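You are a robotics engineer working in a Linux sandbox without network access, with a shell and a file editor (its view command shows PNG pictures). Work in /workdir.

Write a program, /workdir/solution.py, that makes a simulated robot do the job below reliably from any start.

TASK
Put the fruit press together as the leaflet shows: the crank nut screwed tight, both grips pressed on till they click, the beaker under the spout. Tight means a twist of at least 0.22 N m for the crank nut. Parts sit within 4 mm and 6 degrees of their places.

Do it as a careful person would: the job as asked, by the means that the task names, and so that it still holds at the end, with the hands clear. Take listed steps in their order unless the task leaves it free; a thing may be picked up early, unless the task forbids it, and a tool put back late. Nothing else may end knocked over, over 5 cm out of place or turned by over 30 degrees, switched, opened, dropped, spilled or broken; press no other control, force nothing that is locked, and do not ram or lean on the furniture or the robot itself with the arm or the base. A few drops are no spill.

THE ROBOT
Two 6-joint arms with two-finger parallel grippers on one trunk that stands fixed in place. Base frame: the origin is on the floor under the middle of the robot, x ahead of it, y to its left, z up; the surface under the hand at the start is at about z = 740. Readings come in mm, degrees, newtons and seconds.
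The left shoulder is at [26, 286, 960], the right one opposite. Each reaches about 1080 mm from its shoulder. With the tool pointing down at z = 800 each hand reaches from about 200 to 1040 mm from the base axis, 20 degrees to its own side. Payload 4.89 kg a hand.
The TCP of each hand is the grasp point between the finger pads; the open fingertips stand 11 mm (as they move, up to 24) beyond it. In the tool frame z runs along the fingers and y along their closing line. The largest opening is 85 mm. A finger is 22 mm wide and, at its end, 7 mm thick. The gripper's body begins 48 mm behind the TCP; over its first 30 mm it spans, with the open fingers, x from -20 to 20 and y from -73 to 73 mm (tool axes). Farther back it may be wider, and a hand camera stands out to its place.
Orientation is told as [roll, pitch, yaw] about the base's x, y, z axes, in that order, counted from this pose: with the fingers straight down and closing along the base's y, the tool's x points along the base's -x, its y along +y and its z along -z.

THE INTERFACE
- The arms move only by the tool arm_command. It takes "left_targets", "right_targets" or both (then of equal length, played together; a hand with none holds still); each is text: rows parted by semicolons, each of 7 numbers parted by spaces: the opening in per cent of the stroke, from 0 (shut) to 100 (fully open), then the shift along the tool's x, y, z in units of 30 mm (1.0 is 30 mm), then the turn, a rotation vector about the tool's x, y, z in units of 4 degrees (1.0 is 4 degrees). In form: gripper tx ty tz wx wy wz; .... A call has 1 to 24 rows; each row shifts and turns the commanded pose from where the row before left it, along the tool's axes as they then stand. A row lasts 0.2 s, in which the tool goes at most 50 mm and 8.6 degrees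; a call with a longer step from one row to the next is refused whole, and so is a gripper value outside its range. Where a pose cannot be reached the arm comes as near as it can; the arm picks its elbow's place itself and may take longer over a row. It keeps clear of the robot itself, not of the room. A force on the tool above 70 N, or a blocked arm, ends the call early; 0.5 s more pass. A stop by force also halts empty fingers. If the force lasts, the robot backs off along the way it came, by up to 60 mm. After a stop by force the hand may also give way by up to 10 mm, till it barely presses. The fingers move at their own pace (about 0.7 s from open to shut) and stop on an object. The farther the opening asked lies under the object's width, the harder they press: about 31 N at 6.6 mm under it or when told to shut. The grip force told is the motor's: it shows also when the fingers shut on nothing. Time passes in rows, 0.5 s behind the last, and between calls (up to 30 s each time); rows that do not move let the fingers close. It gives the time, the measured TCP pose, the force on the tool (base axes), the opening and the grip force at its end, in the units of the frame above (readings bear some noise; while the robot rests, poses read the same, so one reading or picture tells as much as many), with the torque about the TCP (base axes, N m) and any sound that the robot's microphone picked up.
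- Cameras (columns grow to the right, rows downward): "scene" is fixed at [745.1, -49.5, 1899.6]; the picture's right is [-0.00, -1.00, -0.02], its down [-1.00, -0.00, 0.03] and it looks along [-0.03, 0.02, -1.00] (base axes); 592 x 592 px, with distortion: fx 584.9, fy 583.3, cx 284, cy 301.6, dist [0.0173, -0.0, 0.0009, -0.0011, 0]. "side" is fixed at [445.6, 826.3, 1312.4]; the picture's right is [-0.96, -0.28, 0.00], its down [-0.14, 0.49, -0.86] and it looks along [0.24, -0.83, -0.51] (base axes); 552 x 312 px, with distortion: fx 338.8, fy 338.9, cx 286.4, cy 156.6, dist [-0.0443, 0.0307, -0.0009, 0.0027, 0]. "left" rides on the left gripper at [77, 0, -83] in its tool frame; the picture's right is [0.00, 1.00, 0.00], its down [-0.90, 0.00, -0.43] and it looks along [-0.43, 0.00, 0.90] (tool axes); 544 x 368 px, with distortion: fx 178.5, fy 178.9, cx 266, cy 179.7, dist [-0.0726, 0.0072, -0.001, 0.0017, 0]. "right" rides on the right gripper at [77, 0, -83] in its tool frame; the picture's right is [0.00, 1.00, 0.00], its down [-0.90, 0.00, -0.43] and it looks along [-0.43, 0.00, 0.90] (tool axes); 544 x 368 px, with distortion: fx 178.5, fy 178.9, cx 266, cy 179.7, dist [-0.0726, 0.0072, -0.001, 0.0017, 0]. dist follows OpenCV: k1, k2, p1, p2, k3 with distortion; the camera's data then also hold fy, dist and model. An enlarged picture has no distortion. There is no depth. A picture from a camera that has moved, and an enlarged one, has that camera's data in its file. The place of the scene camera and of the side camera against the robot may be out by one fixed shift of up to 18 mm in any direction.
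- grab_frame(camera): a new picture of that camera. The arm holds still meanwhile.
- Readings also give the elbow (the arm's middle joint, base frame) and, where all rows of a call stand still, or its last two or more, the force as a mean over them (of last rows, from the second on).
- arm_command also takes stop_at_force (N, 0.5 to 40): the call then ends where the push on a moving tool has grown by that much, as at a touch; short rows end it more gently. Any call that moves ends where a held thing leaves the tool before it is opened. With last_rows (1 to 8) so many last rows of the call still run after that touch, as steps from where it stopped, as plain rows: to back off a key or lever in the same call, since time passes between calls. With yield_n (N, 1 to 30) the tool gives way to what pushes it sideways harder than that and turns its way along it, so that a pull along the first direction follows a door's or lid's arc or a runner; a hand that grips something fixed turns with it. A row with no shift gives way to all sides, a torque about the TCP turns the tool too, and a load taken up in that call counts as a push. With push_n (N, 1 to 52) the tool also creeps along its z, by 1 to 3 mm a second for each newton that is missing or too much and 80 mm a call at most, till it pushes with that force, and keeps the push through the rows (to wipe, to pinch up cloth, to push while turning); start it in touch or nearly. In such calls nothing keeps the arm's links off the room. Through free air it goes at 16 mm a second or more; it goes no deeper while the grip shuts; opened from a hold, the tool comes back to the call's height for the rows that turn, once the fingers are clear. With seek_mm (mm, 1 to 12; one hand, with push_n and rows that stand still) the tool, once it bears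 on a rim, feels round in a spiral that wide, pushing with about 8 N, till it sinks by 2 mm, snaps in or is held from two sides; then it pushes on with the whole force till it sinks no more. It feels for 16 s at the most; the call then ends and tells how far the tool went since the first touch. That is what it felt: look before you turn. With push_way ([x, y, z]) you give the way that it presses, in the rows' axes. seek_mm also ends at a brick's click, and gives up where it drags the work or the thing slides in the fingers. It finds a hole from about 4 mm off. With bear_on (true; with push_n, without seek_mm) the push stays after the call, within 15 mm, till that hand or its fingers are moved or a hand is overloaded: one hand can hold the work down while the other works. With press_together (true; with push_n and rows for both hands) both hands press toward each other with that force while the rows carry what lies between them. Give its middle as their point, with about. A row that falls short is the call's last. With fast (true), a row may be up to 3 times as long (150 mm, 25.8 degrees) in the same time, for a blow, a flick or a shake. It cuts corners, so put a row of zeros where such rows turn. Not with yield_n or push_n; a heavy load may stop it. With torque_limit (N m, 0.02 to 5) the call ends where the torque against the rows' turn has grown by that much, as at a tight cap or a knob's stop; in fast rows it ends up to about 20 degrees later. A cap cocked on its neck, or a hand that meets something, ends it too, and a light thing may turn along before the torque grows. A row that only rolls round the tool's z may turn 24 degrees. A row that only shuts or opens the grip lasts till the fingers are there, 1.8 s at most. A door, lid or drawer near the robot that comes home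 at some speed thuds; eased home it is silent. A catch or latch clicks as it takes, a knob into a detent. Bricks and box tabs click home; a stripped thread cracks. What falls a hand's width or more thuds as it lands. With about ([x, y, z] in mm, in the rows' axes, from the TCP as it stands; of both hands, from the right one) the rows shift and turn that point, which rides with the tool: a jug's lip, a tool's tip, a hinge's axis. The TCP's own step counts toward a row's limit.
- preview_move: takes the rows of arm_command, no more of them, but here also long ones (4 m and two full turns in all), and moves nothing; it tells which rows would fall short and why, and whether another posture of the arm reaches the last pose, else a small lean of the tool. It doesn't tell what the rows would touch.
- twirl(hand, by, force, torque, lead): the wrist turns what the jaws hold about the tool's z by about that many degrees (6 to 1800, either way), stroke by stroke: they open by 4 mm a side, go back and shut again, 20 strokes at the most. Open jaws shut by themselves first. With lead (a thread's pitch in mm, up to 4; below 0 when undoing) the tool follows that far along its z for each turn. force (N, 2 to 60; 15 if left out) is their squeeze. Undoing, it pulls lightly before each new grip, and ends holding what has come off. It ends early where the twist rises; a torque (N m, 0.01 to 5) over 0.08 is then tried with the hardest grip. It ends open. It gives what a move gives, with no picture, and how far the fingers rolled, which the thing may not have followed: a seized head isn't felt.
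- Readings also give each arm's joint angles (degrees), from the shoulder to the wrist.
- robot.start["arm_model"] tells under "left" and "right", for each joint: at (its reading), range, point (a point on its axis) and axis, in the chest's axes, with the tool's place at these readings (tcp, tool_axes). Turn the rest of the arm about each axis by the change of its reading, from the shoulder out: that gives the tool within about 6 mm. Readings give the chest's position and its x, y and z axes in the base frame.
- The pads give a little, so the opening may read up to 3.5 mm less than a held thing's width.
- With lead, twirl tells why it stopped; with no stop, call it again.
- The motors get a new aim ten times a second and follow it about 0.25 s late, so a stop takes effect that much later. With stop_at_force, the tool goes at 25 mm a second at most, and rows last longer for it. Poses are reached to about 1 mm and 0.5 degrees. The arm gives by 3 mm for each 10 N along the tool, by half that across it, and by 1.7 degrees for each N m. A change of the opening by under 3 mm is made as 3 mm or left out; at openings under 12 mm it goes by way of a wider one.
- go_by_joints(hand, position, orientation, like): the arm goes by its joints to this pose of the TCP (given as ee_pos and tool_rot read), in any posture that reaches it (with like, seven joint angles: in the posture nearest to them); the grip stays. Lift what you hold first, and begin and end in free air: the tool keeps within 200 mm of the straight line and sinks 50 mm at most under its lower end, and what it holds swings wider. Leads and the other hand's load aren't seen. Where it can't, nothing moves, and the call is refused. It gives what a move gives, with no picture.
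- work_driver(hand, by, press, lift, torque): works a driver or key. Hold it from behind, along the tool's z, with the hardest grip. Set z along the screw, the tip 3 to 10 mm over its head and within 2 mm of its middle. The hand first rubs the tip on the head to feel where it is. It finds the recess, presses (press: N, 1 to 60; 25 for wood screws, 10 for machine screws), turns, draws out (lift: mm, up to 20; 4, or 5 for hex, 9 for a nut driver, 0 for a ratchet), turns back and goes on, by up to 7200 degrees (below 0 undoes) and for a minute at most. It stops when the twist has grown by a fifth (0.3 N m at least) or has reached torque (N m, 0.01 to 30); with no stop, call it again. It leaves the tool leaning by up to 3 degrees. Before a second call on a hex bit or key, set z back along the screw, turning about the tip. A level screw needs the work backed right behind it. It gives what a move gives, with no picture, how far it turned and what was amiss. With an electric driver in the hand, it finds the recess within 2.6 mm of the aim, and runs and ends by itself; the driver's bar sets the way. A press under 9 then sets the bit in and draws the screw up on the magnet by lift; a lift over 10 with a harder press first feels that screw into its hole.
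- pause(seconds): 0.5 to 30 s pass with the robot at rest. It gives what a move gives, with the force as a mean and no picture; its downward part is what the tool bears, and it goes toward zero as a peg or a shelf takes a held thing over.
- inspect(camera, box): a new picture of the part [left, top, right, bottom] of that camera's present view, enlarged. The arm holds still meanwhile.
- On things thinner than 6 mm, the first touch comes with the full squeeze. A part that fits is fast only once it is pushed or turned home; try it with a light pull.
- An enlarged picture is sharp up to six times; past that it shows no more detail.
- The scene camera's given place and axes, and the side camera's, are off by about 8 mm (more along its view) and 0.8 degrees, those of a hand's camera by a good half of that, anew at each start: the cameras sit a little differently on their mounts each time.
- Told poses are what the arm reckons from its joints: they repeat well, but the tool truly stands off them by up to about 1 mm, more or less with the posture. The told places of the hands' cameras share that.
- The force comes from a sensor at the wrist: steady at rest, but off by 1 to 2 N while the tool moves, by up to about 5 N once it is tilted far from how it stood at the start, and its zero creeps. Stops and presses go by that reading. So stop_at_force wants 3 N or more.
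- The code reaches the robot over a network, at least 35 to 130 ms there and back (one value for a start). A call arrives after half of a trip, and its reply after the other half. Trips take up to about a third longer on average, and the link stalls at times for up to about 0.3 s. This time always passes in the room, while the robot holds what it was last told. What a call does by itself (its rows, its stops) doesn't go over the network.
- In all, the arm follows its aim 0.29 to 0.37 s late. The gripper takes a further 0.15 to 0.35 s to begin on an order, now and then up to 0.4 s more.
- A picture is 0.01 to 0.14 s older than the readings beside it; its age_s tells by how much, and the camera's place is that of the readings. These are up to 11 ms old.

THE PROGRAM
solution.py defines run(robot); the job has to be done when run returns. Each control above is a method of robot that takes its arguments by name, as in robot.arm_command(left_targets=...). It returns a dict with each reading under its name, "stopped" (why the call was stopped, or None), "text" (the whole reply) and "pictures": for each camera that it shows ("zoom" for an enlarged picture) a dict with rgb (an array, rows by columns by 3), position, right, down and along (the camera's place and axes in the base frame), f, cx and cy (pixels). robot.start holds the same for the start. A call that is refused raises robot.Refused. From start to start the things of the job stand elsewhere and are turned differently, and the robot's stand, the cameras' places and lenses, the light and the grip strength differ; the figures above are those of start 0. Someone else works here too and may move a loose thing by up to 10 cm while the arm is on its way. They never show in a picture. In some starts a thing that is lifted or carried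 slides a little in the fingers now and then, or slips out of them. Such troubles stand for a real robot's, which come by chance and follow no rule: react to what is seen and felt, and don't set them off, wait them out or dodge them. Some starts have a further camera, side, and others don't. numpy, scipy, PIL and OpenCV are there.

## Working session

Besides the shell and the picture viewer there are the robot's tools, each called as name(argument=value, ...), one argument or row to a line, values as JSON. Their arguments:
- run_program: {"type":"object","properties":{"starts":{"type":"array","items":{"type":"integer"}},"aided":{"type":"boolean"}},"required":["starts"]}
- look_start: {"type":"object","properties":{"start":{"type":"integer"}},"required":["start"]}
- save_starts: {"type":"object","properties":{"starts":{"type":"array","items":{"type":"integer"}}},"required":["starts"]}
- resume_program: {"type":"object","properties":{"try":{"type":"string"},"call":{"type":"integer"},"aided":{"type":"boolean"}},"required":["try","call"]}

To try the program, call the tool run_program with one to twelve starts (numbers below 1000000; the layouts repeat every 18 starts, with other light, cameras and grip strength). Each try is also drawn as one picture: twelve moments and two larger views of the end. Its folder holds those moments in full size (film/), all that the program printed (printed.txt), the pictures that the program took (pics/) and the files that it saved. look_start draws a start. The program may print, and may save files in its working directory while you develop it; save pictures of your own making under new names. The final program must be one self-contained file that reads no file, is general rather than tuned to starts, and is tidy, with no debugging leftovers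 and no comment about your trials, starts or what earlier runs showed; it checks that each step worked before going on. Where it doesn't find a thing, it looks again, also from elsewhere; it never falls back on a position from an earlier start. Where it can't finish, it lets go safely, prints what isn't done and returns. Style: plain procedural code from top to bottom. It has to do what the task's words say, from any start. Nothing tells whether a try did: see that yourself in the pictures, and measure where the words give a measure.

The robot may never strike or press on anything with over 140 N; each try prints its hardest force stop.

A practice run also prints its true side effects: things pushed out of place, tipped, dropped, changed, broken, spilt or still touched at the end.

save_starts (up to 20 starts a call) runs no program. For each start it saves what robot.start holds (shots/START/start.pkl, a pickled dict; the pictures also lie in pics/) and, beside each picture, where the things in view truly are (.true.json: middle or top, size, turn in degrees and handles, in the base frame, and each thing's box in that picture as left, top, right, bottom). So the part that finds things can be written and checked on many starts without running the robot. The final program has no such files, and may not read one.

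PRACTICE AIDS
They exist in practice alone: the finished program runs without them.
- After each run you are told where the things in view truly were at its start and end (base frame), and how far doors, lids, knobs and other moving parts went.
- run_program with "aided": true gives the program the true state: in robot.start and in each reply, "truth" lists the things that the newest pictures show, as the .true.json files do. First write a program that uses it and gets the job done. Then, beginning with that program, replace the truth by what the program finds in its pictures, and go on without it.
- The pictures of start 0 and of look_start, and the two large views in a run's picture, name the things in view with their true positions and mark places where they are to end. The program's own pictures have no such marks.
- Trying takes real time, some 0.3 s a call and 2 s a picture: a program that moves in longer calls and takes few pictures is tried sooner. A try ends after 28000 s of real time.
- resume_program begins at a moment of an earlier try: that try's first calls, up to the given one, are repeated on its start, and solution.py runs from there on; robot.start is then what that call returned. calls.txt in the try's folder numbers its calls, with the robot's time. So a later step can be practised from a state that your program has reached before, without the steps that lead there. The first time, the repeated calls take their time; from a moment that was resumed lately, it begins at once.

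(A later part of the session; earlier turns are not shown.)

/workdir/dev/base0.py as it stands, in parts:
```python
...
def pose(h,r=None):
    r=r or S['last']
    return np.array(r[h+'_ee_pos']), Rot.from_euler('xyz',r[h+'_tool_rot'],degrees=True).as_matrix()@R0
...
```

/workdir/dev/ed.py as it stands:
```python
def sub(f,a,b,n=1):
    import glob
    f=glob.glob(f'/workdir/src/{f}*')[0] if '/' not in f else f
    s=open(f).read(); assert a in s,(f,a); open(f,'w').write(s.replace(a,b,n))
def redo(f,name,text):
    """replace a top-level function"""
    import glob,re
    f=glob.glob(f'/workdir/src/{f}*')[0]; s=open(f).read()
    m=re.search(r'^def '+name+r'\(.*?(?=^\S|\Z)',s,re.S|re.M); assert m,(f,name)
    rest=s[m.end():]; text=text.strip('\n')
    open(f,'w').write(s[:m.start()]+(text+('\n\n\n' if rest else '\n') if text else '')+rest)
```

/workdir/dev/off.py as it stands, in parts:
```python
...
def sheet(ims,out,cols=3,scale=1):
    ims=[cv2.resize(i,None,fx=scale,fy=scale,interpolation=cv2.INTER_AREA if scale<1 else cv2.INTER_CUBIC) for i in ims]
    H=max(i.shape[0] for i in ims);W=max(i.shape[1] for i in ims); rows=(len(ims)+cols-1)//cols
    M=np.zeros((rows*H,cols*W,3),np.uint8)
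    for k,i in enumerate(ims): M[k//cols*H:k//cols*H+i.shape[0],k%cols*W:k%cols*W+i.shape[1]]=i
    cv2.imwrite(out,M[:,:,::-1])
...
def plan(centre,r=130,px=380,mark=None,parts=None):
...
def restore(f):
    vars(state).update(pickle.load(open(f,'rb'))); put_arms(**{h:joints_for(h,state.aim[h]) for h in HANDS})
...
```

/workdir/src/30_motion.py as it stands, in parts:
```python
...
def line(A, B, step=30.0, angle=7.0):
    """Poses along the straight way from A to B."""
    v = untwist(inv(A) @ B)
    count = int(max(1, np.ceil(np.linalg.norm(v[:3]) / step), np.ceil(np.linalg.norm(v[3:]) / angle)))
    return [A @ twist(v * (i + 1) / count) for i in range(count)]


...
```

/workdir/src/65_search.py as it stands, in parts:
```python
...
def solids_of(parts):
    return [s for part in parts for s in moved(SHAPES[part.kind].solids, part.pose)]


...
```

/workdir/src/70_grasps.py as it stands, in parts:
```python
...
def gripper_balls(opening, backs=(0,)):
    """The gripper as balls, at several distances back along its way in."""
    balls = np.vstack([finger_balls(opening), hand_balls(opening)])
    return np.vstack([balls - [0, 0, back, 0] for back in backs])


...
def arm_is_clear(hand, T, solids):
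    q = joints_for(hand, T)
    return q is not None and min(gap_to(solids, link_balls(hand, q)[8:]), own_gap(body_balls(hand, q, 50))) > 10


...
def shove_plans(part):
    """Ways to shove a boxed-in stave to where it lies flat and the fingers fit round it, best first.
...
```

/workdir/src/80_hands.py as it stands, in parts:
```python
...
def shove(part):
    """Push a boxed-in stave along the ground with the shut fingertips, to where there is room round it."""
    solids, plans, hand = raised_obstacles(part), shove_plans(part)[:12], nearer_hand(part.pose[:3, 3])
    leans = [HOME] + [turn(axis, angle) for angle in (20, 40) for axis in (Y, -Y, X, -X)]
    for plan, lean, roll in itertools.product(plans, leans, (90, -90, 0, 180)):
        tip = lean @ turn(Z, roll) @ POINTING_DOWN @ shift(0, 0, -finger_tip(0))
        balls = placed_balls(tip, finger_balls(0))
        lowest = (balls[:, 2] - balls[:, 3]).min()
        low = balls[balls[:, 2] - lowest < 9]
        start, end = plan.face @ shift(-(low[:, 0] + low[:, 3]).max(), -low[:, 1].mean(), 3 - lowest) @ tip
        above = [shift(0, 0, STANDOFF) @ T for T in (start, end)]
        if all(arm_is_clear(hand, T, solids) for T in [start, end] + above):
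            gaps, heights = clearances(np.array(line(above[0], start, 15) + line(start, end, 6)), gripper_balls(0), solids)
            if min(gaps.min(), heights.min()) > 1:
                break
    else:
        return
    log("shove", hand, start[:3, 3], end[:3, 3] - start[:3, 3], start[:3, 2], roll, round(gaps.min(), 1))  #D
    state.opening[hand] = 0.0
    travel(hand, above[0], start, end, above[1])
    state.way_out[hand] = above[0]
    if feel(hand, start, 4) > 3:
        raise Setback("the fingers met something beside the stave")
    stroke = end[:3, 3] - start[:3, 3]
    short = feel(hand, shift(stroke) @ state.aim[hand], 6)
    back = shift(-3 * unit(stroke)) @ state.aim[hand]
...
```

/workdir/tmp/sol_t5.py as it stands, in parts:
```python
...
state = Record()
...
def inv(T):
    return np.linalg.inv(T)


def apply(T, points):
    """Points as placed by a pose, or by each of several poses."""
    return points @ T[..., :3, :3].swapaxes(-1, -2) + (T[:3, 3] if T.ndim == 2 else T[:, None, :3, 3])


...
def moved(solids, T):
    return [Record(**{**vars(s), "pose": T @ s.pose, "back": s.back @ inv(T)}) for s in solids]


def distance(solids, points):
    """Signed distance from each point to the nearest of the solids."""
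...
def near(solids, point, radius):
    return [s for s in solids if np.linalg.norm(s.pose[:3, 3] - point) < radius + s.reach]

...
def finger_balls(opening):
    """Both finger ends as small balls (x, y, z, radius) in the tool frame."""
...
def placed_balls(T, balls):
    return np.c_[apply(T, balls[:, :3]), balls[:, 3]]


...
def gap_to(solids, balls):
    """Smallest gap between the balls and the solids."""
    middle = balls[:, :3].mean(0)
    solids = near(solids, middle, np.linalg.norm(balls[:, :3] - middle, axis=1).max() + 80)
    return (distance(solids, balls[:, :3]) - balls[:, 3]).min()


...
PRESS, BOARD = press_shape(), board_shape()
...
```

```bash
cd /workdir && cat src/75_track.py src/40_camera.py; cat dev/off.py dev/ed.py dev/t5.py dev/build.py
```

```text
# ---------------------------------------------------------------- keeping track of things

def middle_of(part):
    return apply(part.pose, SHAPES[part.kind].middle)


def nearer_hand(point):
    return "left" if point[1] > state.press[1, 3] else "right"


def spot_press(camera):
    """Rough middle of the press, from one wide picture."""
    middle = np.array([620.0, 50.0, TABLE_TOP + 40])
    views = look(camera, middle, -Z, 560, 400) if camera in HANDS else [snap(camera, middle, 600)]
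    poses = spread_over(level_grid((300, -400), (1000, 500), 4, TABLE_TOP + 12), [turn(Z, 180)])
    return best_of(PRESS, best_of(PRESS, poses, views, 80, 1500), views, 500, 1)[0, :3, 3].astype(float)


def calibration_views(hand, centre):
    """Views of the press and the leaflet with the hand turned many ways."""
    side, views = 1 if hand == "left" else -1, []
    for lean, azimuth, reach, rolls in ((38, 0, 300, (0, 30, -30)), (35, -70, 420, (70, 40)), (30, 60, 330, (-60, -30)),
                                        (10, 0, 330, (-100, -70, -40)), (15, 0, 360, (100, 70, 40))):
        views += look(hand, centre + [70, 40, 60], downward(lean, side * azimuth), reach, 140, rolls=side * np.array(rolls))
    return views


def bench_views(hand, centre, start):
    """Views of the hand's half of the bench."""
    side = 1 if hand == "left" else -1
    tiles = ((20, 130), (20, 410), (-180, 410), (-180, 130))
    return [view for x, y in tiles for view in look_around(hand, centre + [x, side * y, 30], 370, 150, start=start)]


def overhead_views(centre):
    return [snap("scene", centre + [x, y, 10], 190) for x in (-160, 20) for y in (-420, -140, 140, 420)]


def furnish():
    """Set up the standing obstacles: the press, its board, the leaflet and what lies behind that."""
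    leaflet = box(state.board @ shift(177, 100, 0) @ turn(Y, 30) @ shift(40, 0, 170), [40, 260, 175])
    behind = box(state.board @ shift(440, 0, 200), [100, 700, 260])
    state.furniture = moved(PRESS.solids, state.press) + moved(BOARD.solids, state.board) + [leaflet, behind]


def survey(camera):
    """Find how the cameras sit, and where the press and the parts are; one camera gives the first rough idea."""
    for hand in HANDS:
        park(hand)
    centre, views = spot_press(camera), []
    state.furniture = [box(shift(centre - 50 * X), [220, 640, 115]), tube(shift(centre), 100, 0, 220), box(shift(centre + 330 * X), [170, 640, 290])]
    for hand in HANDS:
        views += calibration_views(hand, centre) + bench_views(hand, centre, 0)
        park(hand)
    views += overhead_views(centre)
    doubt = calibrate(views)
    score = find_bench(views, centre)
    log("bench", camera, centre, doubt, score, len(views), state.press[:3, 3], heading(state.press[:3, 0]))  #D
    if score < 0.35 or doubt > 2.5:
        raise Setback("the press is not to be seen well")
    furnish()
    update(views, state.board[:3, 3], 700)


def fresh_side():
    """An azimuth that earlier looks have not come from."""
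    return state.random.uniform(0, 360)


def update(views, centre, radius, least_support=PLAIN_SUPPORT):
    """Renew the list of loose parts within a radius of a centre, and take in any missing ones that show there."""
    inside = [part for part in state.loose if np.linalg.norm((middle_of(part) - centre)[:2]) < radius]
    outside = [part for part in state.loose if part.score >= PLAIN_SUPPORT and not any(part is other for other in inside)]
    elsewhere = outside + state.fitted + [held for held in state.held.values() if held]
    wanted = {kind: count - sum(part.kind == kind for part in elsewhere) for kind, count in COUNTS.items()}
    wanted = {kind: count for kind, count in wanted.items() if count > 0}
    found = find_parts(views, wanted, outside + state.fitted, inside, centre, radius + 25, least_support)
    for part in found:
        part.setbacks = max([old.setbacks for old in inside if old.kind == part.kind and np.linalg.norm(middle_of(old) - middle_of(part)) < 20], default=0)
    state.loose = outside + found
    log("update", centre, radius, len(views), len(inside), brief(found))  #D


def look_for_lost():
    """Look round the spots where parts went missing."""
    for kind in list(state.lost_at):
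        spot = np.r_[state.lost_at.pop(kind)[:2], state.press[2, 3] + 20]
        state.missed.add(kind)
        update(look_around(nearer_hand(spot), spot, 370, 180, count=4, start=fresh_side()), spot, 160)


def search_bench():
    """Look all over the bench from new sides, also for parts that show only faintly."""
    centre, views = state.press[:3, 3], []
    for hand in HANDS:
        views += bench_views(hand, centre, fresh_side())
        park(hand)
    update(views + overhead_views(centre), state.board[:3, 3], 700, FAINT_SUPPORT)


def follow_press(hand):
    """Find the press and its board again, in case they have been shifted."""
    park(OTHER[hand])
    views = look_around(hand, apply(state.press, [20, 0, 60]), 400, 200, count=4, start=fresh_side())
    seen = find_press(views, state.press[:3, 3], heading(state.press[:3, 0]))
    log("follow press", untwist(inv(state.press) @ seen), support(PRESS, seen, views, solids_of(state.fitted)))  #D
    if support(PRESS, seen, views, solids_of(state.fitted)) > 0.35:
        for part in state.fitted:
            part.pose = seen @ inv(state.press) @ part.pose
        boards = [refine(BOARD, T @ state.board, views, stiffness=UPRIGHT) for T in (HOME, seen @ inv(state.press))]
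        state.press, state.board = seen, max(boards, key=lambda T: support(BOARD, T, views))
        furnish()


def anchored(camera, point, radius):
    """An enlarged picture whose place is set against the press, as that shows from the same spot. Returns a list of it, or none."""
    views = []
    try:
        views.append(snap(camera, point, radius))
        views[0].astray = False
        wide = study(snap(camera, apply(state.press, [20, 0, 60]), 125))
    except Setback:
        return views
    solids = solids_of(state.fitted)
    if len(visible(PRESS, state.press, wide, solids)) > 90:
        seen = refine(PRESS, state.press, [wide], solids, reaches=(2.5, 2, 1.5, 1, 1, 0.7), stiffness=(3, 3, 3, 1e7, 1e7, 40))
        offset, angle = apart(state.press, seen)
        views[0].astray = offset > 3.5 or angle > 2 or support(PRESS, seen, [wide], solids, least=0) < 0.28
        log("  anchor", camera, untwist(inv(state.press) @ seen)[[0, 1, 2, 5]], round(support(PRESS, seen, [wide], solids, least=0), 2), len(visible(PRESS, state.press, wide, solids)))  #D
        if not views[0].astray:
            views[0].told = state.press @ inv(seen) @ views[0].told
    return [seat(views[0])]


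def take_post(watcher, point, across, swerve, other):
    """Bring the empty hand to where its camera sees a point from the side, as nearly along a direction as may be, clear of the other balls."""
    natural = -50 if watcher == "left" else 50
    options = [(azimuth, tilt) for azimuth in natural + np.arange(-60, 61, 15) for tilt in (60, 42)]
    options.sort(key=lambda o: abs(o[0] - natural - swerve) / 100 + (60 - o[1]) / 50 - abs(apply(turn(Z, o[0] - swerve), X) @ across))
    for (azimuth, tilt), reach in itertools.product(options, (250, 320)):
        T = viewpoint(watcher, point, downward(tilt, azimuth), reach, rolls=range(-180, 180, 45), margin=25.0, other=other)
        if T is not None:
            return travel(watcher, T)


def measure_held(hand, views):
    """Find from the views how the held part sits in the fingers. Returns whether they bear out what was believed."""
    held = state.held[hand]
    shape, tool, solids = SHAPES[held.kind], state.aim[hand], solids_of(state.fitted)
    pad, stiffness = shift(0, 0, finger_tip(held.size) - 10), (0.5,) * 5 + (0.02 if held.kind == "crank" else 1e8,)
    turns = np.array([pad @ turn(Y, angle) @ inv(pad) for angle in np.arange(-30, 30.1, 1.5)])
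    slides = spread_over(level_grid((-12, -12), (13, 19), 1.5, 0)[:, [0, 2, 1]], turns)
    poses = best_of(shape, best_of(shape, tool @ slides @ held.pose, views, 24, 600), views, 120, 600)
    poses = [tool @ held.pose] + list(poses[distinct(shape, poses, 4, 5)])
    if held.kind == "crank":
        poses += [poses[0] @ turn(Z, spin) for spin in (-15, -8, 8, 15)]
    poses = [refine(shape, T, views, solids, reaches=(3, 2, 1.5, 1, 1, 0.7), stiffness=stiffness) for T in poses]
    jumps = np.array([np.linalg.norm(apply(T, shape.skin) - apply(tool @ held.pose, shape.skin), axis=1).mean() for T in poses])
    scores = np.array([support(shape, T, views, solids, least=60) for T in poses])
    best = np.argmax(scores - 0.012 * np.minimum(jumps, 10))
    log("  held", hand, held.kind, np.round(100 * scores), untwist(inv(pad) @ inv(tool) @ poses[best] @ inv(held.pose) @ pad), round(jumps[best], 1))  #D
    show("held", views, [(shape, poses[best])], solids)  #D
    if scores[best] > 0.3:
        held.pose = inv(tool) @ poses[best]
    return scores[best] > 0.3 and jumps[best] < 3.5


def sight_part(kind, place, views):
    """How a part shows on or over its place on the press: its pose, and whether it is there at all and whether it is home."""
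    shape, solids = SHAPES[kind], moved(PRESS.solids, state.press) + solids_of(state.fitted)
    spins = [turn(Z, yaw) for yaw in range(0, 180 if kind == "crank" else 1, 3)]
    leans = [turn(Z, yaw) @ turn(X, lean) @ turn(Z, -yaw) for yaw in range(0, 360, 30) for lean in (3, 6)] if kind == "hoop" else []
    poses = best_of(shape, np.array([shift(0, 0, rise) @ place @ T for rise in np.arange(-4, 21, 1.0) for T in spins + leans]), views, 200, 1)
    poses = [refine(shape, T, views, solids, stiffness=(2,) * 6) for T in (place, poses[0])]
    scores = [support(shape, T, views, solids, least=100) for T in poses]
    seen = poses[int(scores[1] > scores[0] + 0.04)]
    error = apply(inv(place) @ seen, shape.middle) - shape.middle
    aside, lean = np.hypot(error[0], error[1]), min(slope(seen[:3, 2]), slope(-seen[:3, 2]))
    rise = seen[2, 3] - place[2, 3]
    log("  sight", kind, np.round(100 * np.array(scores)), untwist(inv(place) @ seen))  #D
    show("sight", views, [(shape, seen)], solids)  #D
    there = max(scores) > 0.38 and aside < 6 and lean < 12
    return Record(kind=kind, pose=seen, there=there, home=there and np.hypot(aside, rise) < 3.2 and lean < 4.5)

# ---------------------------------------------------------------- cameras

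def told_pose(picture):
    T = shift(picture["position"])
    axes = np.stack([picture["right"], picture["down"], picture["along"]], 1)
    T[:3, :3] = Rotation.from_matrix(axes).as_matrix()
    return T


def project(view, points):
    p = apply(view.back, points)
    return view.centre + view.f * p[..., :2] / np.maximum(p[..., 2:], 1.0)


def rays(view, pixels):
    p = (np.asarray(pixels, float) - view.centre) / view.f
    return np.concatenate([p, np.ones_like(p[..., :1])], -1) @ view.pose[:3, :3].T


def at_height(view, pixels, z):
    d = rays(view, pixels)
    return view.eye + d * ((z - view.eye[2]) / d[..., 2])[..., None]


def seat(view):
    """Set a view's pose from its told pose and what is known of the camera's true mounting."""
    view.pose = view.told @ state.trim[view.camera]
    view.back, view.eye = inv(view.pose), view.pose[:3, 3]
    return view


def snap(camera, point, radius):
    """An enlarged picture round a point, reaching about radius above and below it."""
    lens = state.lenses[camera]
    told = told_pose(lens) if camera not in HANDS else state.aim[camera] @ state.mount[camera]
    p = apply(inv(told @ state.trim[camera]), np.asarray(point, float))
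    size = np.array(lens["rgb"].shape[1::-1], float)
    half = size / size[1] * max(radius / p[2], size[1] / 12 / lens["f"])
    corners = p[:2] / p[2] + half * [[-1, -1], [1, -1], [-1, 1], [1, 1]]
    k1, k2 = lens.get("dist", (0, 0))[:2]
    square = (corners**2).sum(1, keepdims=True)
    corners = np.clip([lens["cx"], lens["cy"]] + lens["f"] * corners * (1 + k1 * square + k2 * square**2), 0, size)
    area = corners[[0, 2], 0].max(), corners[:2, 1].max(), corners[[1, 3], 0].min(), corners[2:, 1].min()
    if min(area[2] - area[0], area[3] - area[1]) < 20:
        raise Setback("a place is outside the camera's view")
    picture = ask("inspect", camera=camera, box=[int(round(v)) for v in area])["pictures"]["zoom"]
    view = Record(camera=camera, told=told_pose(picture), f=picture["f"], rgb=np.ascontiguousarray(picture["rgb"]),
                  centre=np.array([picture["cx"], picture["cy"]]), scale=picture["f"] / np.linalg.norm(p),
                  body=np.vstack([body_balls(hand, joints(hand), width(hand)) for hand in HANDS]))
    return seat(view)


def viewpoint(hand, point, direction, reach, rolls=range(-150, 181, 30), margin=25.0, other=None):
    """The easiest clear tool pose from which the hand's camera looks at a point along a direction."""
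    options = []
    for roll, aside in itertools.product(rolls, (13, 3, 23)):
        T = frame(point - unit(direction) * reach, direction, -X) @ turn(Z, roll) @ turn(Y, aside) @ shift(-state.mount[hand][:3, 3])
        q = joints_for(hand, T)
        if q is not None:
            options.append((effort(hand, q) + 0.3 * abs(roll) + 2 * abs(aside - 13), T, q))
    solids, other = obstacles(), fellow(hand) if other is None else other
    for _, T, q in sorted(options, key=lambda option: option[0]):
        if room(hand, q, solids, other).min() > margin:
            return T
    return None


def downward(lean, azimuth):
    """A direction that leans from straight down toward an azimuth."""
    return apply(turn(Z, azimuth) @ turn(Y, -lean), -Z)


def look(hand, point, direction, reach, radius, **options):
    """Go and take one enlarged picture. Returns a list of that view, empty if it can't be had."""
    T = viewpoint(hand, np.asarray(point, float), direction, reach, **options)
    if T is None:
        return []
    try:
        travel(hand, T)
        return [snap(hand, point, radius)]
    except Setback:
        return []


def look_around(hand, point, reach, radius, lean=19.0, count=3, start=0.0):
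    """Views of a point from several sides, as far as the arm can get there."""
    views = []
    for azimuth in start + np.arange(count) * 360 / count:
        for tilt, swerve, scale in ((1, 0, 1), (1, 30, 0.85), (1, -30, 0.85), (0.5, 0, 0.85), (0.5, 0, 1.3), (0.1, 0, 0.85)):
            found = look(hand, point, downward(lean * tilt, azimuth + swerve), reach * scale, radius)
            views += found
            if found:
                break
    return views
import glob,pickle,sys,time,json,re
for _f in sorted(glob.glob('/workdir/src/[1-8]*.py')): exec(compile(open(_f).read(),_f,'exec'))
np.set_printoptions(precision=2,suppress=True,linewidth=200)
state.trim={c:np.eye(4) for c in('left','right','scene','side')}
state.random=np.random.default_rng(0); state.missed=set()
def log(*a): pass
def brief(p): return ''
def show(*a): pass
def scene(i):
    state.press,state.board,state.loose=pickle.load(open(f'/workdir/tmp/pb{i}.pkl','rb')); state.fitted=[]; state.held=dict.fromkeys(HANDS); state.opening={h:40. for h in HANDS}
    for p in state.loose: p.setbacks=0
    state.reading={h+'_joint angles':np.insert(PARKED,2,0) for h in HANDS}|{h+'_opening':40 for h in HANDS}
    furnish()
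def unpack(d):
    d=dict(d); d['rgb']=cv2.imdecode(d.pop('png'),1); d.setdefault('scale',d['f']/(d['told'][2,3]-770)); return seat(Record(**d))
def load(f): return [unpack(d) for d in pickle.load(open(f,'rb'))]
def truth(i):
    names={}
    for f in sorted(glob.glob(f'/workdir/shots/{i%18}/pics/*.true.json')):
        for t in json.load(open(f))['things']: names[(t['name'],tuple(t['centre']))]=t
    return list(names.values())
def sheet(ims,out,cols=3,scale=1):
    ims=[cv2.resize(i,None,fx=scale,fy=scale,interpolation=cv2.INTER_AREA if scale<1 else cv2.INTER_CUBIC) for i in ims]
    H=max(i.shape[0] for i in ims);W=max(i.shape[1] for i in ims); rows=(len(ims)+cols-1)//cols
    M=np.zeros((rows*H,cols*W,3),np.uint8)
    for k,i in enumerate(ims): M[k//cols*H:k//cols*H+i.shape[0],k%cols*W:k%cols*W+i.shape[1]]=i
    cv2.imwrite(out,M[:,:,::-1])
def old(f):
    z=pickle.load(open(f,'rb'))
    return seat(Record(camera=z['cam'],told=told_pose(z),f=z['f'],centre=np.array([z['cx'],z['cy']]),rgb=np.ascontiguousarray(z['rgb']),body=np.zeros((0,4))))
def dataset(d):
    V={k:load(f'{d}/{k}.pkl') for k in('scene','cal_left','cal_right','sur_left','sur_right')}
    for c in state.trim: state.trim[c]=np.eye(4)
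    vs=sum(V.values(),[])
    for v in vs: seat(v)
    calibrate(vs); return V
def edge_img(v):
    im=(study(v).rgb*0.8).astype(np.uint8); im[v.cells]=(0,255,255); return im
def overlay(v,items,scale=2,solids=(),crop=None):
    im=cv2.resize(v.rgb,None,fx=scale,fy=scale,interpolation=cv2.INTER_CUBIC); study(v)
    for sh,T,*rest in items:
        o=visible(sh,T,v,solids)
        if not len(o): continue
        off=misfits(v,T,o,2.5)[1]
        for p,e in zip(project(v,apply(T,o[:,:3])),off):
            cv2.circle(im,tuple(np.rint((p*scale+scale/2-.5)*16).astype(int)),16,(0,255,255) if abs(e)<1.2 else (255,0,255),-1,cv2.LINE_AA,4)
        if rest: cv2.putText(im,str(rest[0]),tuple((project(v,T[:3,3])*scale).astype(int)),0,.5,(255,255,255),1,cv2.LINE_AA)
    if crop is not None:
        P,r=crop; c=project(v,np.array(P,float))*scale; r=r/pixel_size(v,np.array(P,float))*scale
        im=cv2.warpAffine(im,np.array([[200/r,0,200-c[0]*200/r],[0,200/r,200-c[1]*200/r]]),(400,400))
    return im
def tri(*obs):
    eyes=np.array([v.eye for v,u in obs]); d=np.array([rays(v,u) for v,u in obs]); p=meeting_points(eyes,d,np.zeros(len(obs),int))[0]
    return p, np.round([np.linalg.norm(np.cross(p-e,unit(x))) for e,x in zip(eyes,d)],1)
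def onplane(v,u,p0,n):
    d=rays(v,u); return v.eye+d*((np.array(p0)-v.eye)@n)/(d@np.array(n))
def fitdims(make,x0,views,its=(4,3,2,1.5,1,1,1),names=None):
    x=np.array(x0,float)
    for reach in its:
        sh,T=make(x); seen=visible(sh,T,[study(v) for v in views],()); o0=placed_outline(T,sh.outline); Js=[]
        os_=[]
        for k in range(len(x)):
            s2,T2=make(x+1e-4*np.eye(len(x))[k]); os_.append(placed_outline(T2,s2.outline))
        N=np.eye(len(x))*.05; b=np.zeros(len(x))
        for v,rows in zip(views,seen):
            if not len(rows): continue
            size=pixel_size(v,T[:3,3]); n,off=misfits(v,o0[rows],max(1.5*reach/size,1.5)); f=np.isfinite(off); rows=rows[f]; n=n[f]; off=off[f]
            J=np.stack([((project(v,o[rows,:3])-project(v,o0[rows,:3]))*n).sum(1)/1e-4 if len(o)==len(o0) else 0*off for o in os_],1)
            w=1/(1+(off/max(.6*reach/size,.6))**2)**2; N+=J.T@(J*w[:,None]); b+=J.T@(off*w)
        x+=np.linalg.solve(N,b)
    return x
def dsdir(i): return f'/workdir/runs/00{6 if i<12 else 7}_start{i}'
def cached(i):
    import os
    f=f'/workdir/tmp/trim{i}.pkl'
    if not os.path.exists(f):
        V=dataset(dsdir(i)); pickle.dump(state.trim,open(f,'wb')); return V
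    state.trim=pickle.load(open(f,'rb'))
    return {k:load(f'{dsdir(i)}/{k}.pkl') for k in('scene','cal_left','cal_right','sur_left','sur_right')}
NAMES={'drain disc':'disc','pressing plate':'plate','packing block':'block','thrust washer':'washer','oak stave':'stave','iron hoop':'hoop'}
def compare(parts,tr):
    tr=[t for t in tr if t['name'] in NAMES]; out=[]; used=set(); errs=[]
    for p in parts:
        c=apply(p.pose,SHAPES[p.kind].middle); m=[(np.linalg.norm(c-t['centre']),k) for k,t in enumerate(tr) if NAMES[t['name']]==p.kind]
        if m:
            d,k=min(m); out.append(f"{p.kind[:2]}{p.score*100:.0f}"+('' if d<3.5 else f'!{d:.0f}@{c.round()}'))
            if d<6: used.add(k); errs.append(np.r_[c-tr[k]['centre'],c[1]])
        else: out.append(f"{p.kind[:2]}{p.score*100:.0f}({slope(p.pose[:3,2]):.0f})")
    e=np.array(errs); mid=state.press[1,3]
    return str(e[e[:,3]>mid,:3].mean(0).round(1))+str(e[e[:,3]<mid,:3].mean(0).round(1))+' '.join(o for o in out if '!' in o or int(o[2:4])<50)+''.join(f" MISS {t['name']}{t['centre']}t{t['tilt']}" for k,t in enumerate(tr) if k not in used)
def plan(centre,r=130,px=380,mark=None,parts=None):
    g=np.stack(np.meshgrid(np.linspace(r,-r,px),np.linspace(r,-r,px),indexing='ij'),-1)+centre[:2]; im=np.zeros((px,px,3),np.uint8)
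    im[:]=np.where(ground(np.dstack([g,0*g[...,0]]))[...,None]>state.board[2,3]-1,200,150)
    def draw(solids,col):
        for s in sorted(solids,key=lambda s:s.pose[2,3]):
            if s.half[:2].max()>200: continue
            if s.bore is None: P=np.array(list(itertools.product(*[(-h,h) for h in s.half])))
            else: P=np.array([[s.half[0]*np.cos(a),s.half[0]*np.sin(a),z] for a in np.linspace(0,6.28,40) for z in(-s.half[2],s.half[2])])
            u=((centre[:2]+r-apply(s.pose,P)[:,:2])*px/2/r)[:,::-1]; h=cv2.convexHull(np.int32(u*8))
            if not s.bore or s.bore<30: cv2.fillConvexPoly(im,h,col,cv2.LINE_AA,3)
            cv2.polylines(im,[h],True,(0,0,0),1,cv2.LINE_AA,3)
    draw(state.furniture,(120,60,60))
    for p in sorted(parts or state.loose,key=lambda p:p.pose[2,3]): draw(solids_of([p]),(60,160,255) if p is mark else (200,150,80))
    return im
def restore(f):
    vars(state).update(pickle.load(open(f,'rb'))); put_arms(**{h:joints_for(h,state.aim[h]) for h in HANDS})
def put_arms(**q):
    state.reading=getattr(state,'reading',{})|{h+'_joint angles':np.insert(v,2,0) for h,v in q.items()}|{h+'_opening':state.opening[h] for h in q}
def run_views(d):
    """the zoom pictures of a try by call number (files are numbered in their own way)"""
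    calls=[int(l.split()[0]) for l in open(d+'/calls.txt') if l.split() and l.split()[-1]=='inspect']
    files=sorted(glob.glob(d+'/pics/*_zoom.json'),key=lambda f:int(f.split('/')[-1].split('_')[0]))
    return dict(zip(calls,files))
def view_of(f,camera):
    j=json.load(open(f)); rgb=cv2.imread(f[:-4]+'png')[:,:,::-1].copy()
    return seat(Record(camera=camera,told=told_pose(j),f=j['f'],centre=np.array([j['cx'],j['cy']]),rgb=rgb,body=np.zeros((0,4)),scale=1.5))
def tool_of(f,hand): return told_pose(json.load(open(f)))@inv(state.mount[hand])
def sub(f,a,b,n=1):
    import glob
    f=glob.glob(f'/workdir/src/{f}*')[0] if '/' not in f else f
    s=open(f).read(); assert a in s,(f,a); open(f,'w').write(s.replace(a,b,n))
def redo(f,name,text):
    """replace a top-level function"""
    import glob,re
    f=glob.glob(f'/workdir/src/{f}*')[0]; s=open(f).read()
    m=re.search(r'^def '+name+r'\(.*?(?=^\S|\Z)',s,re.S|re.M); assert m,(f,name)
    rest=s[m.end():]; text=text.strip('\n')
    open(f,'w').write(s[:m.start()]+(text+('\n\n\n' if rest else '\n') if text else '')+rest)
exec(open('/workdir/dev/off.py').read())
class Stop(Exception): pass
def travel(hand,*T): raise Stop
def log(*a): out.append(' '.join(map(str,a)))
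for i in map(int,sys.argv[1:]):
    scene(i); out=[]; t=time.time()
    for st in leaflet_steps():
        if st.kind=='grip': st.place=inv(state.press)@[p for p in state.fitted if p.kind=='crank'][0].pose@turn(Z,20*i)@st.place
        c=[p for p in state.loose if p.kind==st.kind]; w=choose(st,c)
        if w is None:
            p=max(c,key=urgency); out.append(st.kind[:2]+'!'+str((middle_of(p)-state.press[:3,3]).round().astype(int).tolist())+str(len(c)))
            if st.kind=='stave':
                try: shove(p); out.append('NOSHOVE')
                except Stop: p.pose=shove_plans(p)[0].pose; w=choose(st,[p])
        if w: p=w.part; out.append(f"{st.kind[:2].replace('st','')}{w.hand[0]}{'' if w.direct else '+'}{'c' if st.kind=='stave' and w.grasp.size==32 else ''}{w.cost+5*urgency(p):.0f}")
        else: out.append('FAIL')
        state.loose=[q for q in state.loose if q is not p]; state.fitted.append(Record(kind=st.kind,pose=state.press@st.place))
    print(i,f'{time.time()-t:.0f}s',*out,flush=True)
import glob,sys,re
args=dict(a.split('=') for a in sys.argv[1:] if '=' in a)
final='final' in sys.argv
out=''
for f in sorted(glob.glob('/workdir/src/*.py')):
    s=open(f).read()
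    if final: s=''.join(l for l in s.splitlines(True) if not l.rstrip().endswith('#D'))
    if final: s=s.replace('#F ','')
    out+=('\n\n' if out else '')+s.strip('\n')+'\n'
    if f.endswith('10_math.py') and not final: out+=open('/workdir/dev/head.py').read()+f"SKIP=[{args.get('skip','')}]\nSTOP={args.get('stop',99)}\nRESUME={args.get('resume','')!r}\n"
if not final: out+='''
_run = run
def run(robot):
    try: _run(robot)
    except Exception:
        import traceback; log("CRASH", traceback.format_exc()); print("CRASH")
    log("END cpu", round(time.process_time()))
'''
compile(out,'s','exec'); open('/workdir/solution.py','w').write(out); print(len(out.splitlines()),'lines')
```

```bash
cd /workdir && grep -n "def ground" -A8 src/65_search.py; grep -n "def solids_of" -A4 src/*.py; grep -n "ground(" src/*.py; cat dev/head.py; ls runs/020_start45/*.pkl runs/020_start50/*.pkl; grep -E "SETBACK|shove|not there|STEP" runs/020_start50/log.txt | cut -c1-220 | tail -40
```

```text
97:def ground(points):
98-    """Height of the board, or of the table beside it, under the points."""
99-    local = apply(inv(state.board), points)
100-    return state.board[2, 3] - 12.0 * np.any(np.abs(local[..., :2]) > BOARD.solids[0].half[:2], axis=-1)
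101-
102-
103-def resting_poses(kind, places):
104-    """Ways in which a part may rest at the places: on level ground, or tipped over the board's edge."""
105-    shape = SHAPES[kind]
--
163:def grounded(poses):
164-    """Poses of staves, the steep ones slid along their length till they stand on the ground; and how high each one floats."""
165-    corners = np.einsum("...ij,kj->...ki", poses[..., :3, :], np.array(list(itertools.product((-15, 15), (-5, 5), (-55, 55), (1,))), float))
166-    height = (corners[..., 2] - ground(corners)).min(-1)
167-    steep = (np.abs(poses[..., 2, 2]) > 0.6) & (np.linalg.norm(poses[..., :2, 3] - state.press[:2, 3], axis=-1) > 80)
168-    poses[steep, :3, 3] -= poses[steep, :3, 2] * (height[steep] / poses[steep, 2, 2])[:, None]
169-    return poses, np.where(steep, 0, height)
170-
171-
src/65_search.py:206:def solids_of(parts):
src/65_search.py-207-    return [s for part in parts for s in moved(SHAPES[part.kind].solids, part.pose)]
src/65_search.py-208-
src/65_search.py-209-
src/65_search.py-210-def could_lie(part, solids):
src/65_search.py:97:def ground(points):
src/65_search.py:111:    rim = places[np.ptp(ground(places[:, None] + 0.9 * shape.half[0] * np.array([X, Y, -X, -Y])), axis=1) > 0]
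src/65_search.py:117:        yield spread_over(rim + (ground(points) - points[..., 2]).max(1)[:, None] * Z, [T])
src/65_search.py:166:    height = (corners[..., 2] - ground(corners)).min(-1)
src/65_search.py:214:    return gap > -3.2 and (gap < 3 or (points[:, 2] - ground(points)).min() < 34)
src/65_search.py:230:    places[:, 2] = ground(places)
src/70_grasps.py:86:    return np.minimum(gaps.min(1), 12), (points[..., 2] - balls[:, 3] - ground(points)).min(1)

import pickle, time, os, glob
np.set_printoptions(precision=1, suppress=True, linewidth=200)
def log(*a):
    t = state.reading["time"] if hasattr(state, "reading") else 0
    with open("log.txt", "a") as f: print(f"{t:.0f}#{getattr(state,'calls',0)}", *a, file=f)
def brief(parts): return " ".join(f"{p.kind[:2]}{100*p.score:.0f}" for p in parts)
def show(name, views, items, solids=()):
    ims = []
    for v in views:
        im = v.rgb.copy(); study(v); m = masked(v, *np.indices(im.shape[:2])); im[m] = im[m] * 0.8 + [0, 0, 40]
        for sh, T in items:
            o = visible(sh, T, v, solids)
            if not len(o): continue
            for p, e in zip(project(v, apply(T, o[:, :3])), misfits(v, T, o, 2.5)[1]):
                cv2.circle(im, tuple(np.rint(p * 16).astype(int)), 20, (0, 255, 255) if abs(e) < 1.5 else (255, 0, 255), -1, cv2.LINE_AA, 4)
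        ims.append(cv2.resize(im, (544, 368)))
    if ims: cv2.imwrite(f"v{state.calls:04d}_{name}.jpg", np.hstack(ims)[:, :, ::-1])
def dump(number):
    state.number = number
    log("STEP", number, "cpu", round(time.process_time()))
    pickle.dump({k: v for k, v in vars(state).items() if k not in ("robot", "reading", "trouble")} | {"time": state.reading["time"]}, open(f"state{number:02d}.pkl", "wb"))
def resumed(robot, left):
    if not RESUME: return False
    for f in sorted(glob.glob(RESUME)):
        d = pickle.load(open(f, "rb"))
        if abs(d["time"] - robot.start["time"]) < 3 and all(np.linalg.norm(d["aim"][h][:3, 3] - robot.start[h + "_ee_pos"]) < 3 for h in HANDS):
            vars(state).update(d); state.robot, state.reading = robot, robot.start; log("resumed", f); del left[:state.number]; return True
    raise SystemExit("no state")
def skipped(number):
    return SKIP and 4 <= number <= 14 and any(abs(state.press[0, 3] - x) < 10 for x in SKIP)
WATCH = {}
def watch(reply):
    t = reply.get("truth")
    if not t or not hasattr(state, "press"): return
    t = t if isinstance(t, list) else t.get("things", [])
    c, out = state.press[:2, 3], []
    for x in t:
        v = np.array(x["centre"][:2]) - c
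        if np.linalg.norm(v) > 75 or not 800 < x["centre"][2] < 945 or "block" in x["name"]: continue
        if "stave" in x["name"] and x["centre"][2] > 880: continue
        key = "st%d" % (round((heading(v) - heading(state.press[:3, 0])) / 36) % 10) if "stave" in x["name"] else x["name"].split()[-1]
        now = np.array([*x["centre"], min(x["tilt"], 180 - x["tilt"])])
        if key not in WATCH or np.linalg.norm(now - WATCH[key]) > 1.9:
            WATCH[key] = now
            out.append(f"{key}:{np.linalg.norm(v):.1f}/z{now[2]:.0f}/t{now[3]:.0f}")
    if out: log("   TRUTH", *out)
runs/020_start45/state00.pkl
runs/020_start45/state01.pkl
runs/020_start45/state02.pkl
runs/020_start45/state03.pkl
runs/020_start45/state04.pkl
runs/020_start45/state05.pkl
runs/020_start45/state06.pkl
runs/020_start45/state07.pkl
runs/020_start45/state08.pkl
runs/020_start45/state09.pkl
runs/020_start45/state10.pkl
runs/020_start45/state11.pkl
runs/020_start45/state12.pkl
runs/020_start45/state13.pkl
runs/020_start50/state00.pkl
runs/020_start50/state01.pkl
runs/020_start50/state02.pkl
runs/020_start50/state03.pkl
runs/020_start50/state04.pkl
runs/020_start50/state05.pkl
runs/020_start50/state06.pkl
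runs/020_start50/state07.pkl
runs/020_start50/state08.pkl
runs/020_start50/state09.pkl
runs/020_start50/state10.pkl
runs/020_start50/state11.pkl
runs/020_start50/state12.pkl
runs/020_start50/state13.pkl
runs/020_start50/state14.pkl
runs/020_start50/state15.pkl
runs/020_start50/state16.pkl
runs/020_start50/state17.pkl
runs/020_start50/state18.pkl
1460#720 SETBACK the right arm did not arrive (None)
1463#723   not there [ 407.6   89.1 1014.6] [16.5 20.4 44.3 -7.2 -1.   6.3] [ 64.6  48.   61.3  19.3 161.5  -0. ] [ 60.6  44.1  65.   22.8 158.3   2.7] time: 1462.9
1463#723 SETBACK the right arm did not arrive (None)
1530#762 STEP 18 cpu 204
1555#768   not there [ 234.4 -345.6  877.6] [ -75.5   11.4 -115.4    5.9   -7.8   -3.5] [ 64.9  40.   80.8 135.5  82.1  36.3] [ 59.2  32.4  79.4 135.6  80.1  35.9] time: 1554.9
1555#768 SETBACK the left arm did not arrive (None)
1571#775   not there [ 243.9 -387.   877.2] [-22.8  11.5   1.4   3.4  13.5 -35.7] [66.6 56.6 43.  93.2 85.7 33.6] [61.7 63.2 31.1 80.4 74.4 63.4] time: 1570.8
1571#775 SETBACK the left arm did not arrive (None)
1584#781   not there [ 260.3 -361.   877.1] [ 29.   82.4 -24.9 -11.8  -6.5  -9.2] [ 61.   47.1  64.1 112.1  73.3  29.6] [ 60.5  37.9  77.7 115.2  86.7  38.1] time: 1584.3
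1584#781 SETBACK the left arm did not arrive (None)
1600#789 SETBACK the grip cannot be grasped
1619#797   not there [ 241.7 -385.5  877.1] [-28.   60.1 -26.5  17.6   7.9 -20.6] [66.9 55.3 45.8 95.9 86.5 34.5] [ 56.7  47.   61.  106.1  68.5  45.9] time: 1619.3
1619#797 SETBACK the left arm did not arrive (None)
1634#803   not there [ 233.3 -345.   876.7] [-68.3  40.3 -96.    6.6  -2.6 -19.7] [ 65.   39.9  81.4 136.4  82.5  36.7] [ 57.   32.   83.1 135.3  77.   49.8] time: 1634.3
1634#803 SETBACK the left arm did not arrive (None)
1650#811 SETBACK the grip cannot be grasped
1665#817 SETBACK the grip cannot be grasped
1680#822   not there [ 257.  -325.3  870.6] [-31.1 -29.8 -70.5   2.9  -5.2   3.5] [ 57.6  38.5  89.3 144.8  65.9  35.5] [ 55.8  33.6  87.4 143.8  65.8  32.7] time: 1679.9
1680#822 SETBACK the left arm did not arrive (None)
1682#824   not there [ 334.8 -346.6  904.5] [ 48.1  41.4 -15.2  23.8 -21.4  64.7] [52.3 53.1 49.  89.5 61.  79.6] [ 55.8  33.6  87.4 143.8  65.8  32.7] time: 1682.5
1686#826 SETBACK the grip is gone from its place
1730#846   not there [ 242.3 -386.1  876.6] [-28.4  57.9 -25.   16.8   7.4 -19. ] [66.8 55.7 45.  95.2 86.2 34.4] [ 57.1  47.9  59.3 104.6  69.3  44.5] time: 1730.2
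1730#846 SETBACK the left arm did not arrive (None)
1744#853   not there [ 261.1 -361.4  876.8] [  6.5  27.6 -93.9  -4.9  -8.9   2.5] [ 60.9  47.4  63.5 111.2  73.1  29.3] [ 59.9  37.4  68.8 111.9  81.5  27.1] time: 1743.8
1744#853 SETBACK the left arm did not arrive (None)
1761#859   not there [ 233.8 -345.3  876.9] [  16.2   57.6 -163.5    0.1   -0.8   17.6] [ 65.   40.   81.1 136.   82.3  36.5] [ 59.6  19.7  91.  125.5  81.2  13.7] time: 1761.0
1761#859 SETBACK the left arm did not arrive (None)
1775#867 SETBACK the grip cannot be grasped
1797#874   not there [ 228.1 -312.4  867.4] [-113.9  -19.2  -88.1    0.5   -6.8   -9. ] [ 63.   36.3 100.7 168.8  78.3  44.1] [ 57.2  29.6  93.9 159.4  79.6  49.2] time: 1797.3
1797#874 SETBACK the left arm did not arrive (None)
1816#879   not there [ 250.4 -321.   869.8] [-11.1   4.8 -73.3  -7.2  -2.   -3.4] [ 58.5  37.5  93.  151.8  68.1  36.2] [ 57.7  29.6  92.2 140.   74.7  37.7] time: 1815.6
1816#879 SETBACK the left arm did not arrive (None)
1834#884   not there [ 264.2 -363.5  877.4] [ -9.4  28.2 -48.3   1.1   0.4 -10.9] [ 60.5  48.7  60.7 107.7  72.2  28.4] [ 57.   45.1  61.5 104.1  71.2  35.7] time: 1834.5
1834#884 SETBACK the left arm did not arrive (None)
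1846#888   not there [ 227.  -312.2  867.4] [-76.6 -10.5 -60.7  -0.9  -2.2   4.1] [ 63.2  36.3 100.9 169.4  78.9  44.8] [ 58.8  30.8  96.2 159.5  78.7  37.1] time: 1845.9
1846#888 SETBACK the left arm did not arrive (None)
1850#891   not there [ 315.2 -333.4  913.2] [  5.3  44.6 -30.8  34.6 -24.5  91.5] [ 53.5  46.5  60.3 100.   63.3 114. ] [ 58.8  29.9  95.4 157.9  78.7  37.2] time: 1849.6
1853#894   not there [ 317.9 -335.4  865.6] [ 58.2  36.1 -69.2  20.  -34.3  60.7] [ 52.1  48.6  65.4 108.   58.5  79.1] [ 58.8  29.9  95.4 157.9  78.7  37.2] time: 1852.6
1859#896 SETBACK the grip is gone from its place
1893#914 SETBACK the grip cannot be grasped
```

```bash
cd /workdir && export OMP_NUM_THREADS=1 && cat > tmp/e1.py <<'EOF'
exec(open('/workdir/dev/ed.py').read())
redo('70','clearances','''
def clearances(tools, balls, solids):
    """For each tool pose, the gap between the balls and the solids, and their gap to the board and the table."""
    points, top = apply(tools, balls[:, :3]), state.board[2, 3]
    close = near(solids, tools[:, :3, 3].mean(0), 260)
    low = points[..., 2] - balls[:, 3] < max([top] + [s.pose[2, 3] + np.abs(s.pose[2, :3]) @ s.half for s in close]) + 12
    gaps, radii = np.full((2, *low.shape), 12.0), np.broadcast_to(balls[:, 3], low.shape)[low]
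    gaps[0][low] = distance(close, points[low]) - radii
    gaps[1][low] = np.minimum(distance(moved(BOARD.solids[:1], state.board), points[low]), points[low][:, 2] - top + 12) - radii
    return np.minimum(gaps.min(2), 12)
''')
EOF
python tmp/e1.py
cat > tmp/s45.py <<'EOF'
exec(open('/workdir/dev/off.py').read())
restore('/workdir/runs/020_start45/state13.pkl')
p=[p for p in state.loose if p.kind=='stave'][0]
print(p.pose, apply(inv(state.board),apply(p.pose,np.array(list(itertools.product((-15.5,15.5),(-5,5),(-55,55)))))))
print(state.board)
for w in shove_plans(p)[:12]: print(round(w.cost,1), w.face[0][:3,3], w.face[1][:3,3]-w.face[0][:3,3])
sheet([plan(p.pose[:3,3],r=180,px=600,mark=p)],'/workdir/tmp/a.png',1)
EOF
python tmp/s45.py; grep -E "SETBACK|shove|feel" runs/020_start45/log.txt | tail -30 | cut -c1-200
```

```text
[[  0.89   0.46   0.   212.8 ]
 [ -0.     0.     1.   432.46]
 [  0.46  -0.89   0.   751.18]
 [  0.     0.     0.     1.  ]] [[-204.11  347.29   -2.6 ]
 [-203.98  457.29   -2.37]
 [-199.55  347.3   -11.5 ]
 [-199.42  457.3   -11.27]
 [-176.53  347.23   11.54]
 [-176.39  457.23   11.77]
 [-171.96  347.24    2.64]
 [-171.83  457.24    2.87]]
[[  1.    -0.     0.   400.92]
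 [  0.     1.     0.    30.27]
 [ -0.    -0.     1.   751.13]
 [  0.     0.     0.     1.  ]]
-1.7 [206.75 374.65 739.13] [  0.1  117.82   0.  ]
-0.7 [204.72 374.4  739.13] [  4.22 118.03   0.  ]
0.4 [202.68 374.27 739.13] [  8.35 118.05   0.  ]
0.5 [209.75 374.65 739.13] [  0.1  117.82   0.  ]
1.4 [207.72 374.3  739.13] [  4.22 118.13   0.  ]
2.3 [205.66 374.06 739.13] [  8.37 118.26   0.  ]
2.6 [212.75 374.64 739.13] [  0.1  117.82   0.  ]
3.1 [211.79 374.07 739.13] [-3.18 93.37  0.  ]
3.2 [203.6  373.96 739.13] [ 12.52 118.17   0.  ]
3.5 [210.71 374.19 739.13] [  4.23 118.24   0.  ]
4.0 [208.79 373.97 739.13] [-0.46 13.52  0.  ]
4.1 [201.53 374.   739.13] [ 16.67 117.87   0.  ]
1159#638 shove left [217.7 373.2 767.5] [ -0.1 112.8   0. ] [-0.6 -0.  -0.8] -90 7.9
1169#640   feel left 4.1 [-0.6, 1.0, 0.1] [ 2.5  0.3 -3.2 -0.2  0.1 -0.1]
1169#640 SETBACK the fingers met something beside the stave
1182#649 shove left [217.7 376.4 767.5] [ -0.2 107.9   0. ] [-0.6 -0.  -0.8] -90 7.9
1192#651   feel left 5.8 [-2.4, 0.1, 1.5] [ 3.8  0.1 -4.3  0.2  0.4 -0.2]
1192#651 SETBACK the fingers met something beside the stave
1207#659 shove left [218.  376.6 767.5] [ -0.3 108.    0. ] [-0.6 -0.  -0.8] -90 7.7
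1219#661   feel left 5.0 [-0.6, 1.0, 0.4] [ 3.  -0.1 -4.   0.1  0.  -0.2]
1219#661 SETBACK the fingers met something beside the stave
1229#668 shove left [217.5 377.4 767.5] [ -0.  107.9   0. ] [-0.6 -0.  -0.8] -90 8.1
1239#670   feel left 4.2 [-0.2, 0.5, -0.1] [ 2.7 -0.6 -3.1  0.1  0.2 -0.2]
1239#670 SETBACK the fingers met something beside the stave
1255#678 shove left [218.6 378.9 767.5] [ -0.2 107.9   0. ] [-0.6 -0.  -0.8] -90 7.2
1265#680   feel left 4.5 [0.0, 0.3, 0.1] [ 2.9 -0.1 -3.4  0.1  0.1 -0.1]
1265#680 SETBACK the fingers met something beside the stave
1281#688 shove left [218.8 381.1 767.5] [ -0.1 102.9   0. ] [-0.6 -0.  -0.8] -90 7.0
1291#690   feel left 5.7 [-0.4, 0.3, 0.0] [ 3.5 -0.2 -4.5 -0.  -0.1  0.3]
1291#690 SETBACK the fingers met something beside the stave
1301#697 shove left [218.5 380.9 767.5] [ -0.1 103.    0. ] [-0.6 -0.  -0.8] -90 7.3
1310#699   feel left 5.0 [-0.5, 0.8, 0.0] [ 3.6  0.4 -3.5  0.  -0.1 -0.1]
1310#699 SETBACK the fingers met something beside the stave
1319#706 shove left [219.5 382.3 767.5] [ -0.1 103.    0. ] [-0.6 -0.  -0.8] -90 6.5
1328#708   feel left 5.6 [-1.1, -0.1, 0.5] [ 3.4 -0.6 -4.4  0.1  0.  -0.3]
1328#708 SETBACK the fingers met something beside the stave
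1337#715 shove left [219.7 382.9 767.5] [ -0.5 102.8   0. ] [-0.6 -0.  -0.8] -90 6.3
1348#717   feel left 5.3 [-0.6, 1.3, 0.2] [ 4.1 -0.2 -3.3  0.   0.4 -0. ]
1348#717 SETBACK the fingers met something beside the stave
1360#724 shove left [218.2 382.9 767.5] [  2.5 103.1   0. ] [-0.6  0.  -0.8] -90 6.4
1370#726   feel left 4.4 [-0.7, 0.7, 0.2] [ 3.3  0.4 -2.9 -0.2 -0.1 -0.1]
1370#726 SETBACK the fingers met something beside the stave
```

View /workdir/tmp/a.png

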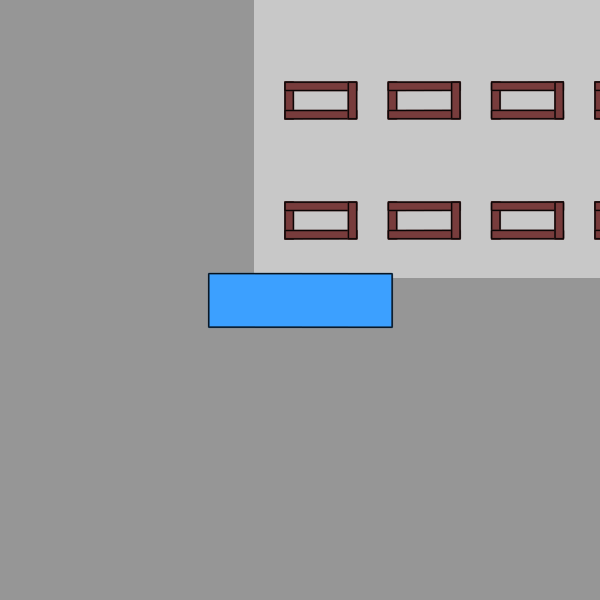

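```bash
cd /workdir && export OMP_NUM_THREADS=1 && cat > tmp/e1.py <<'EOF'
exec(open('/workdir/dev/ed.py').read())
sub('80','''    for plan, lean, roll in itertools.product(plans, leans, (90, -90, 0, 180)):
        tip =''','''    for plan, lean, roll, height in itertools.product(plans, leans, (90, -90, 0, 180), (3, 6, 9)):
        tip =''')
sub('80',"-low[:, 1].mean(), 3 - lowest) @ tip","-low[:, 1].mean(), height - lowest) @ tip")
sub('80','''        if all(arm_is_clear(hand, T, solids) for T in [start, end] + above):
            gaps, heights = clearances(np.array(line(above[0], start, 15) + line(start, end, 6)), gripper_balls(0), solids)
            if min(gaps.min(), heights.min()) > 1:
                break''','''        if plan.face[0, 2, 3] + height < part.pose[2, 3] + 2 and all(arm_is_clear(hand, T, solids) for T in [start, end] + above):
            if clearances(np.array(line(above[0], start, 15) + line(start, end, 6)), gripper_balls(0), solids).min() > 1.5:
                break''')
sub('80',"roll, round(gaps.min(), 1))","roll, height)")
EOF
python tmp/e1.py
cat > tmp/s45.py <<'EOF'
exec(open('/workdir/dev/off.py').read())
restore('/workdir/runs/020_start45/state13.pkl')
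p=[p for p in state.loose if p.kind=='stave'][0]
class Stop(Exception): pass
def travel(hand,*T):
    b=placed_balls(T[1],finger_balls(0)); print('gap to stave',gap_to(solids_of([p]),b), clearances(np.array([T[1]]),gripper_balls(0),[]).ravel(), [round(gap_to(solids_of([p]),b+[0,d,0,0]),1) for d in (2,4,6,8,12)]); raise Stop
log=print
t=time.time()
try: shove(p); print('none')
except Stop: pass
print(time.time()-t)
EOF
python tmp/s45.py
```

```text
shove left [215.54 367.44 773.53] [  0.1  117.82   0.  ] [-0.64  0.   -0.77] 90 9
gap to stave -0.5766325124826315 [12.  9.] [np.float64(-1.6), np.float64(-1.9), np.float64(-3.2), np.float64(-5.2), np.float64(-5.4)]
0.614757776260376
```

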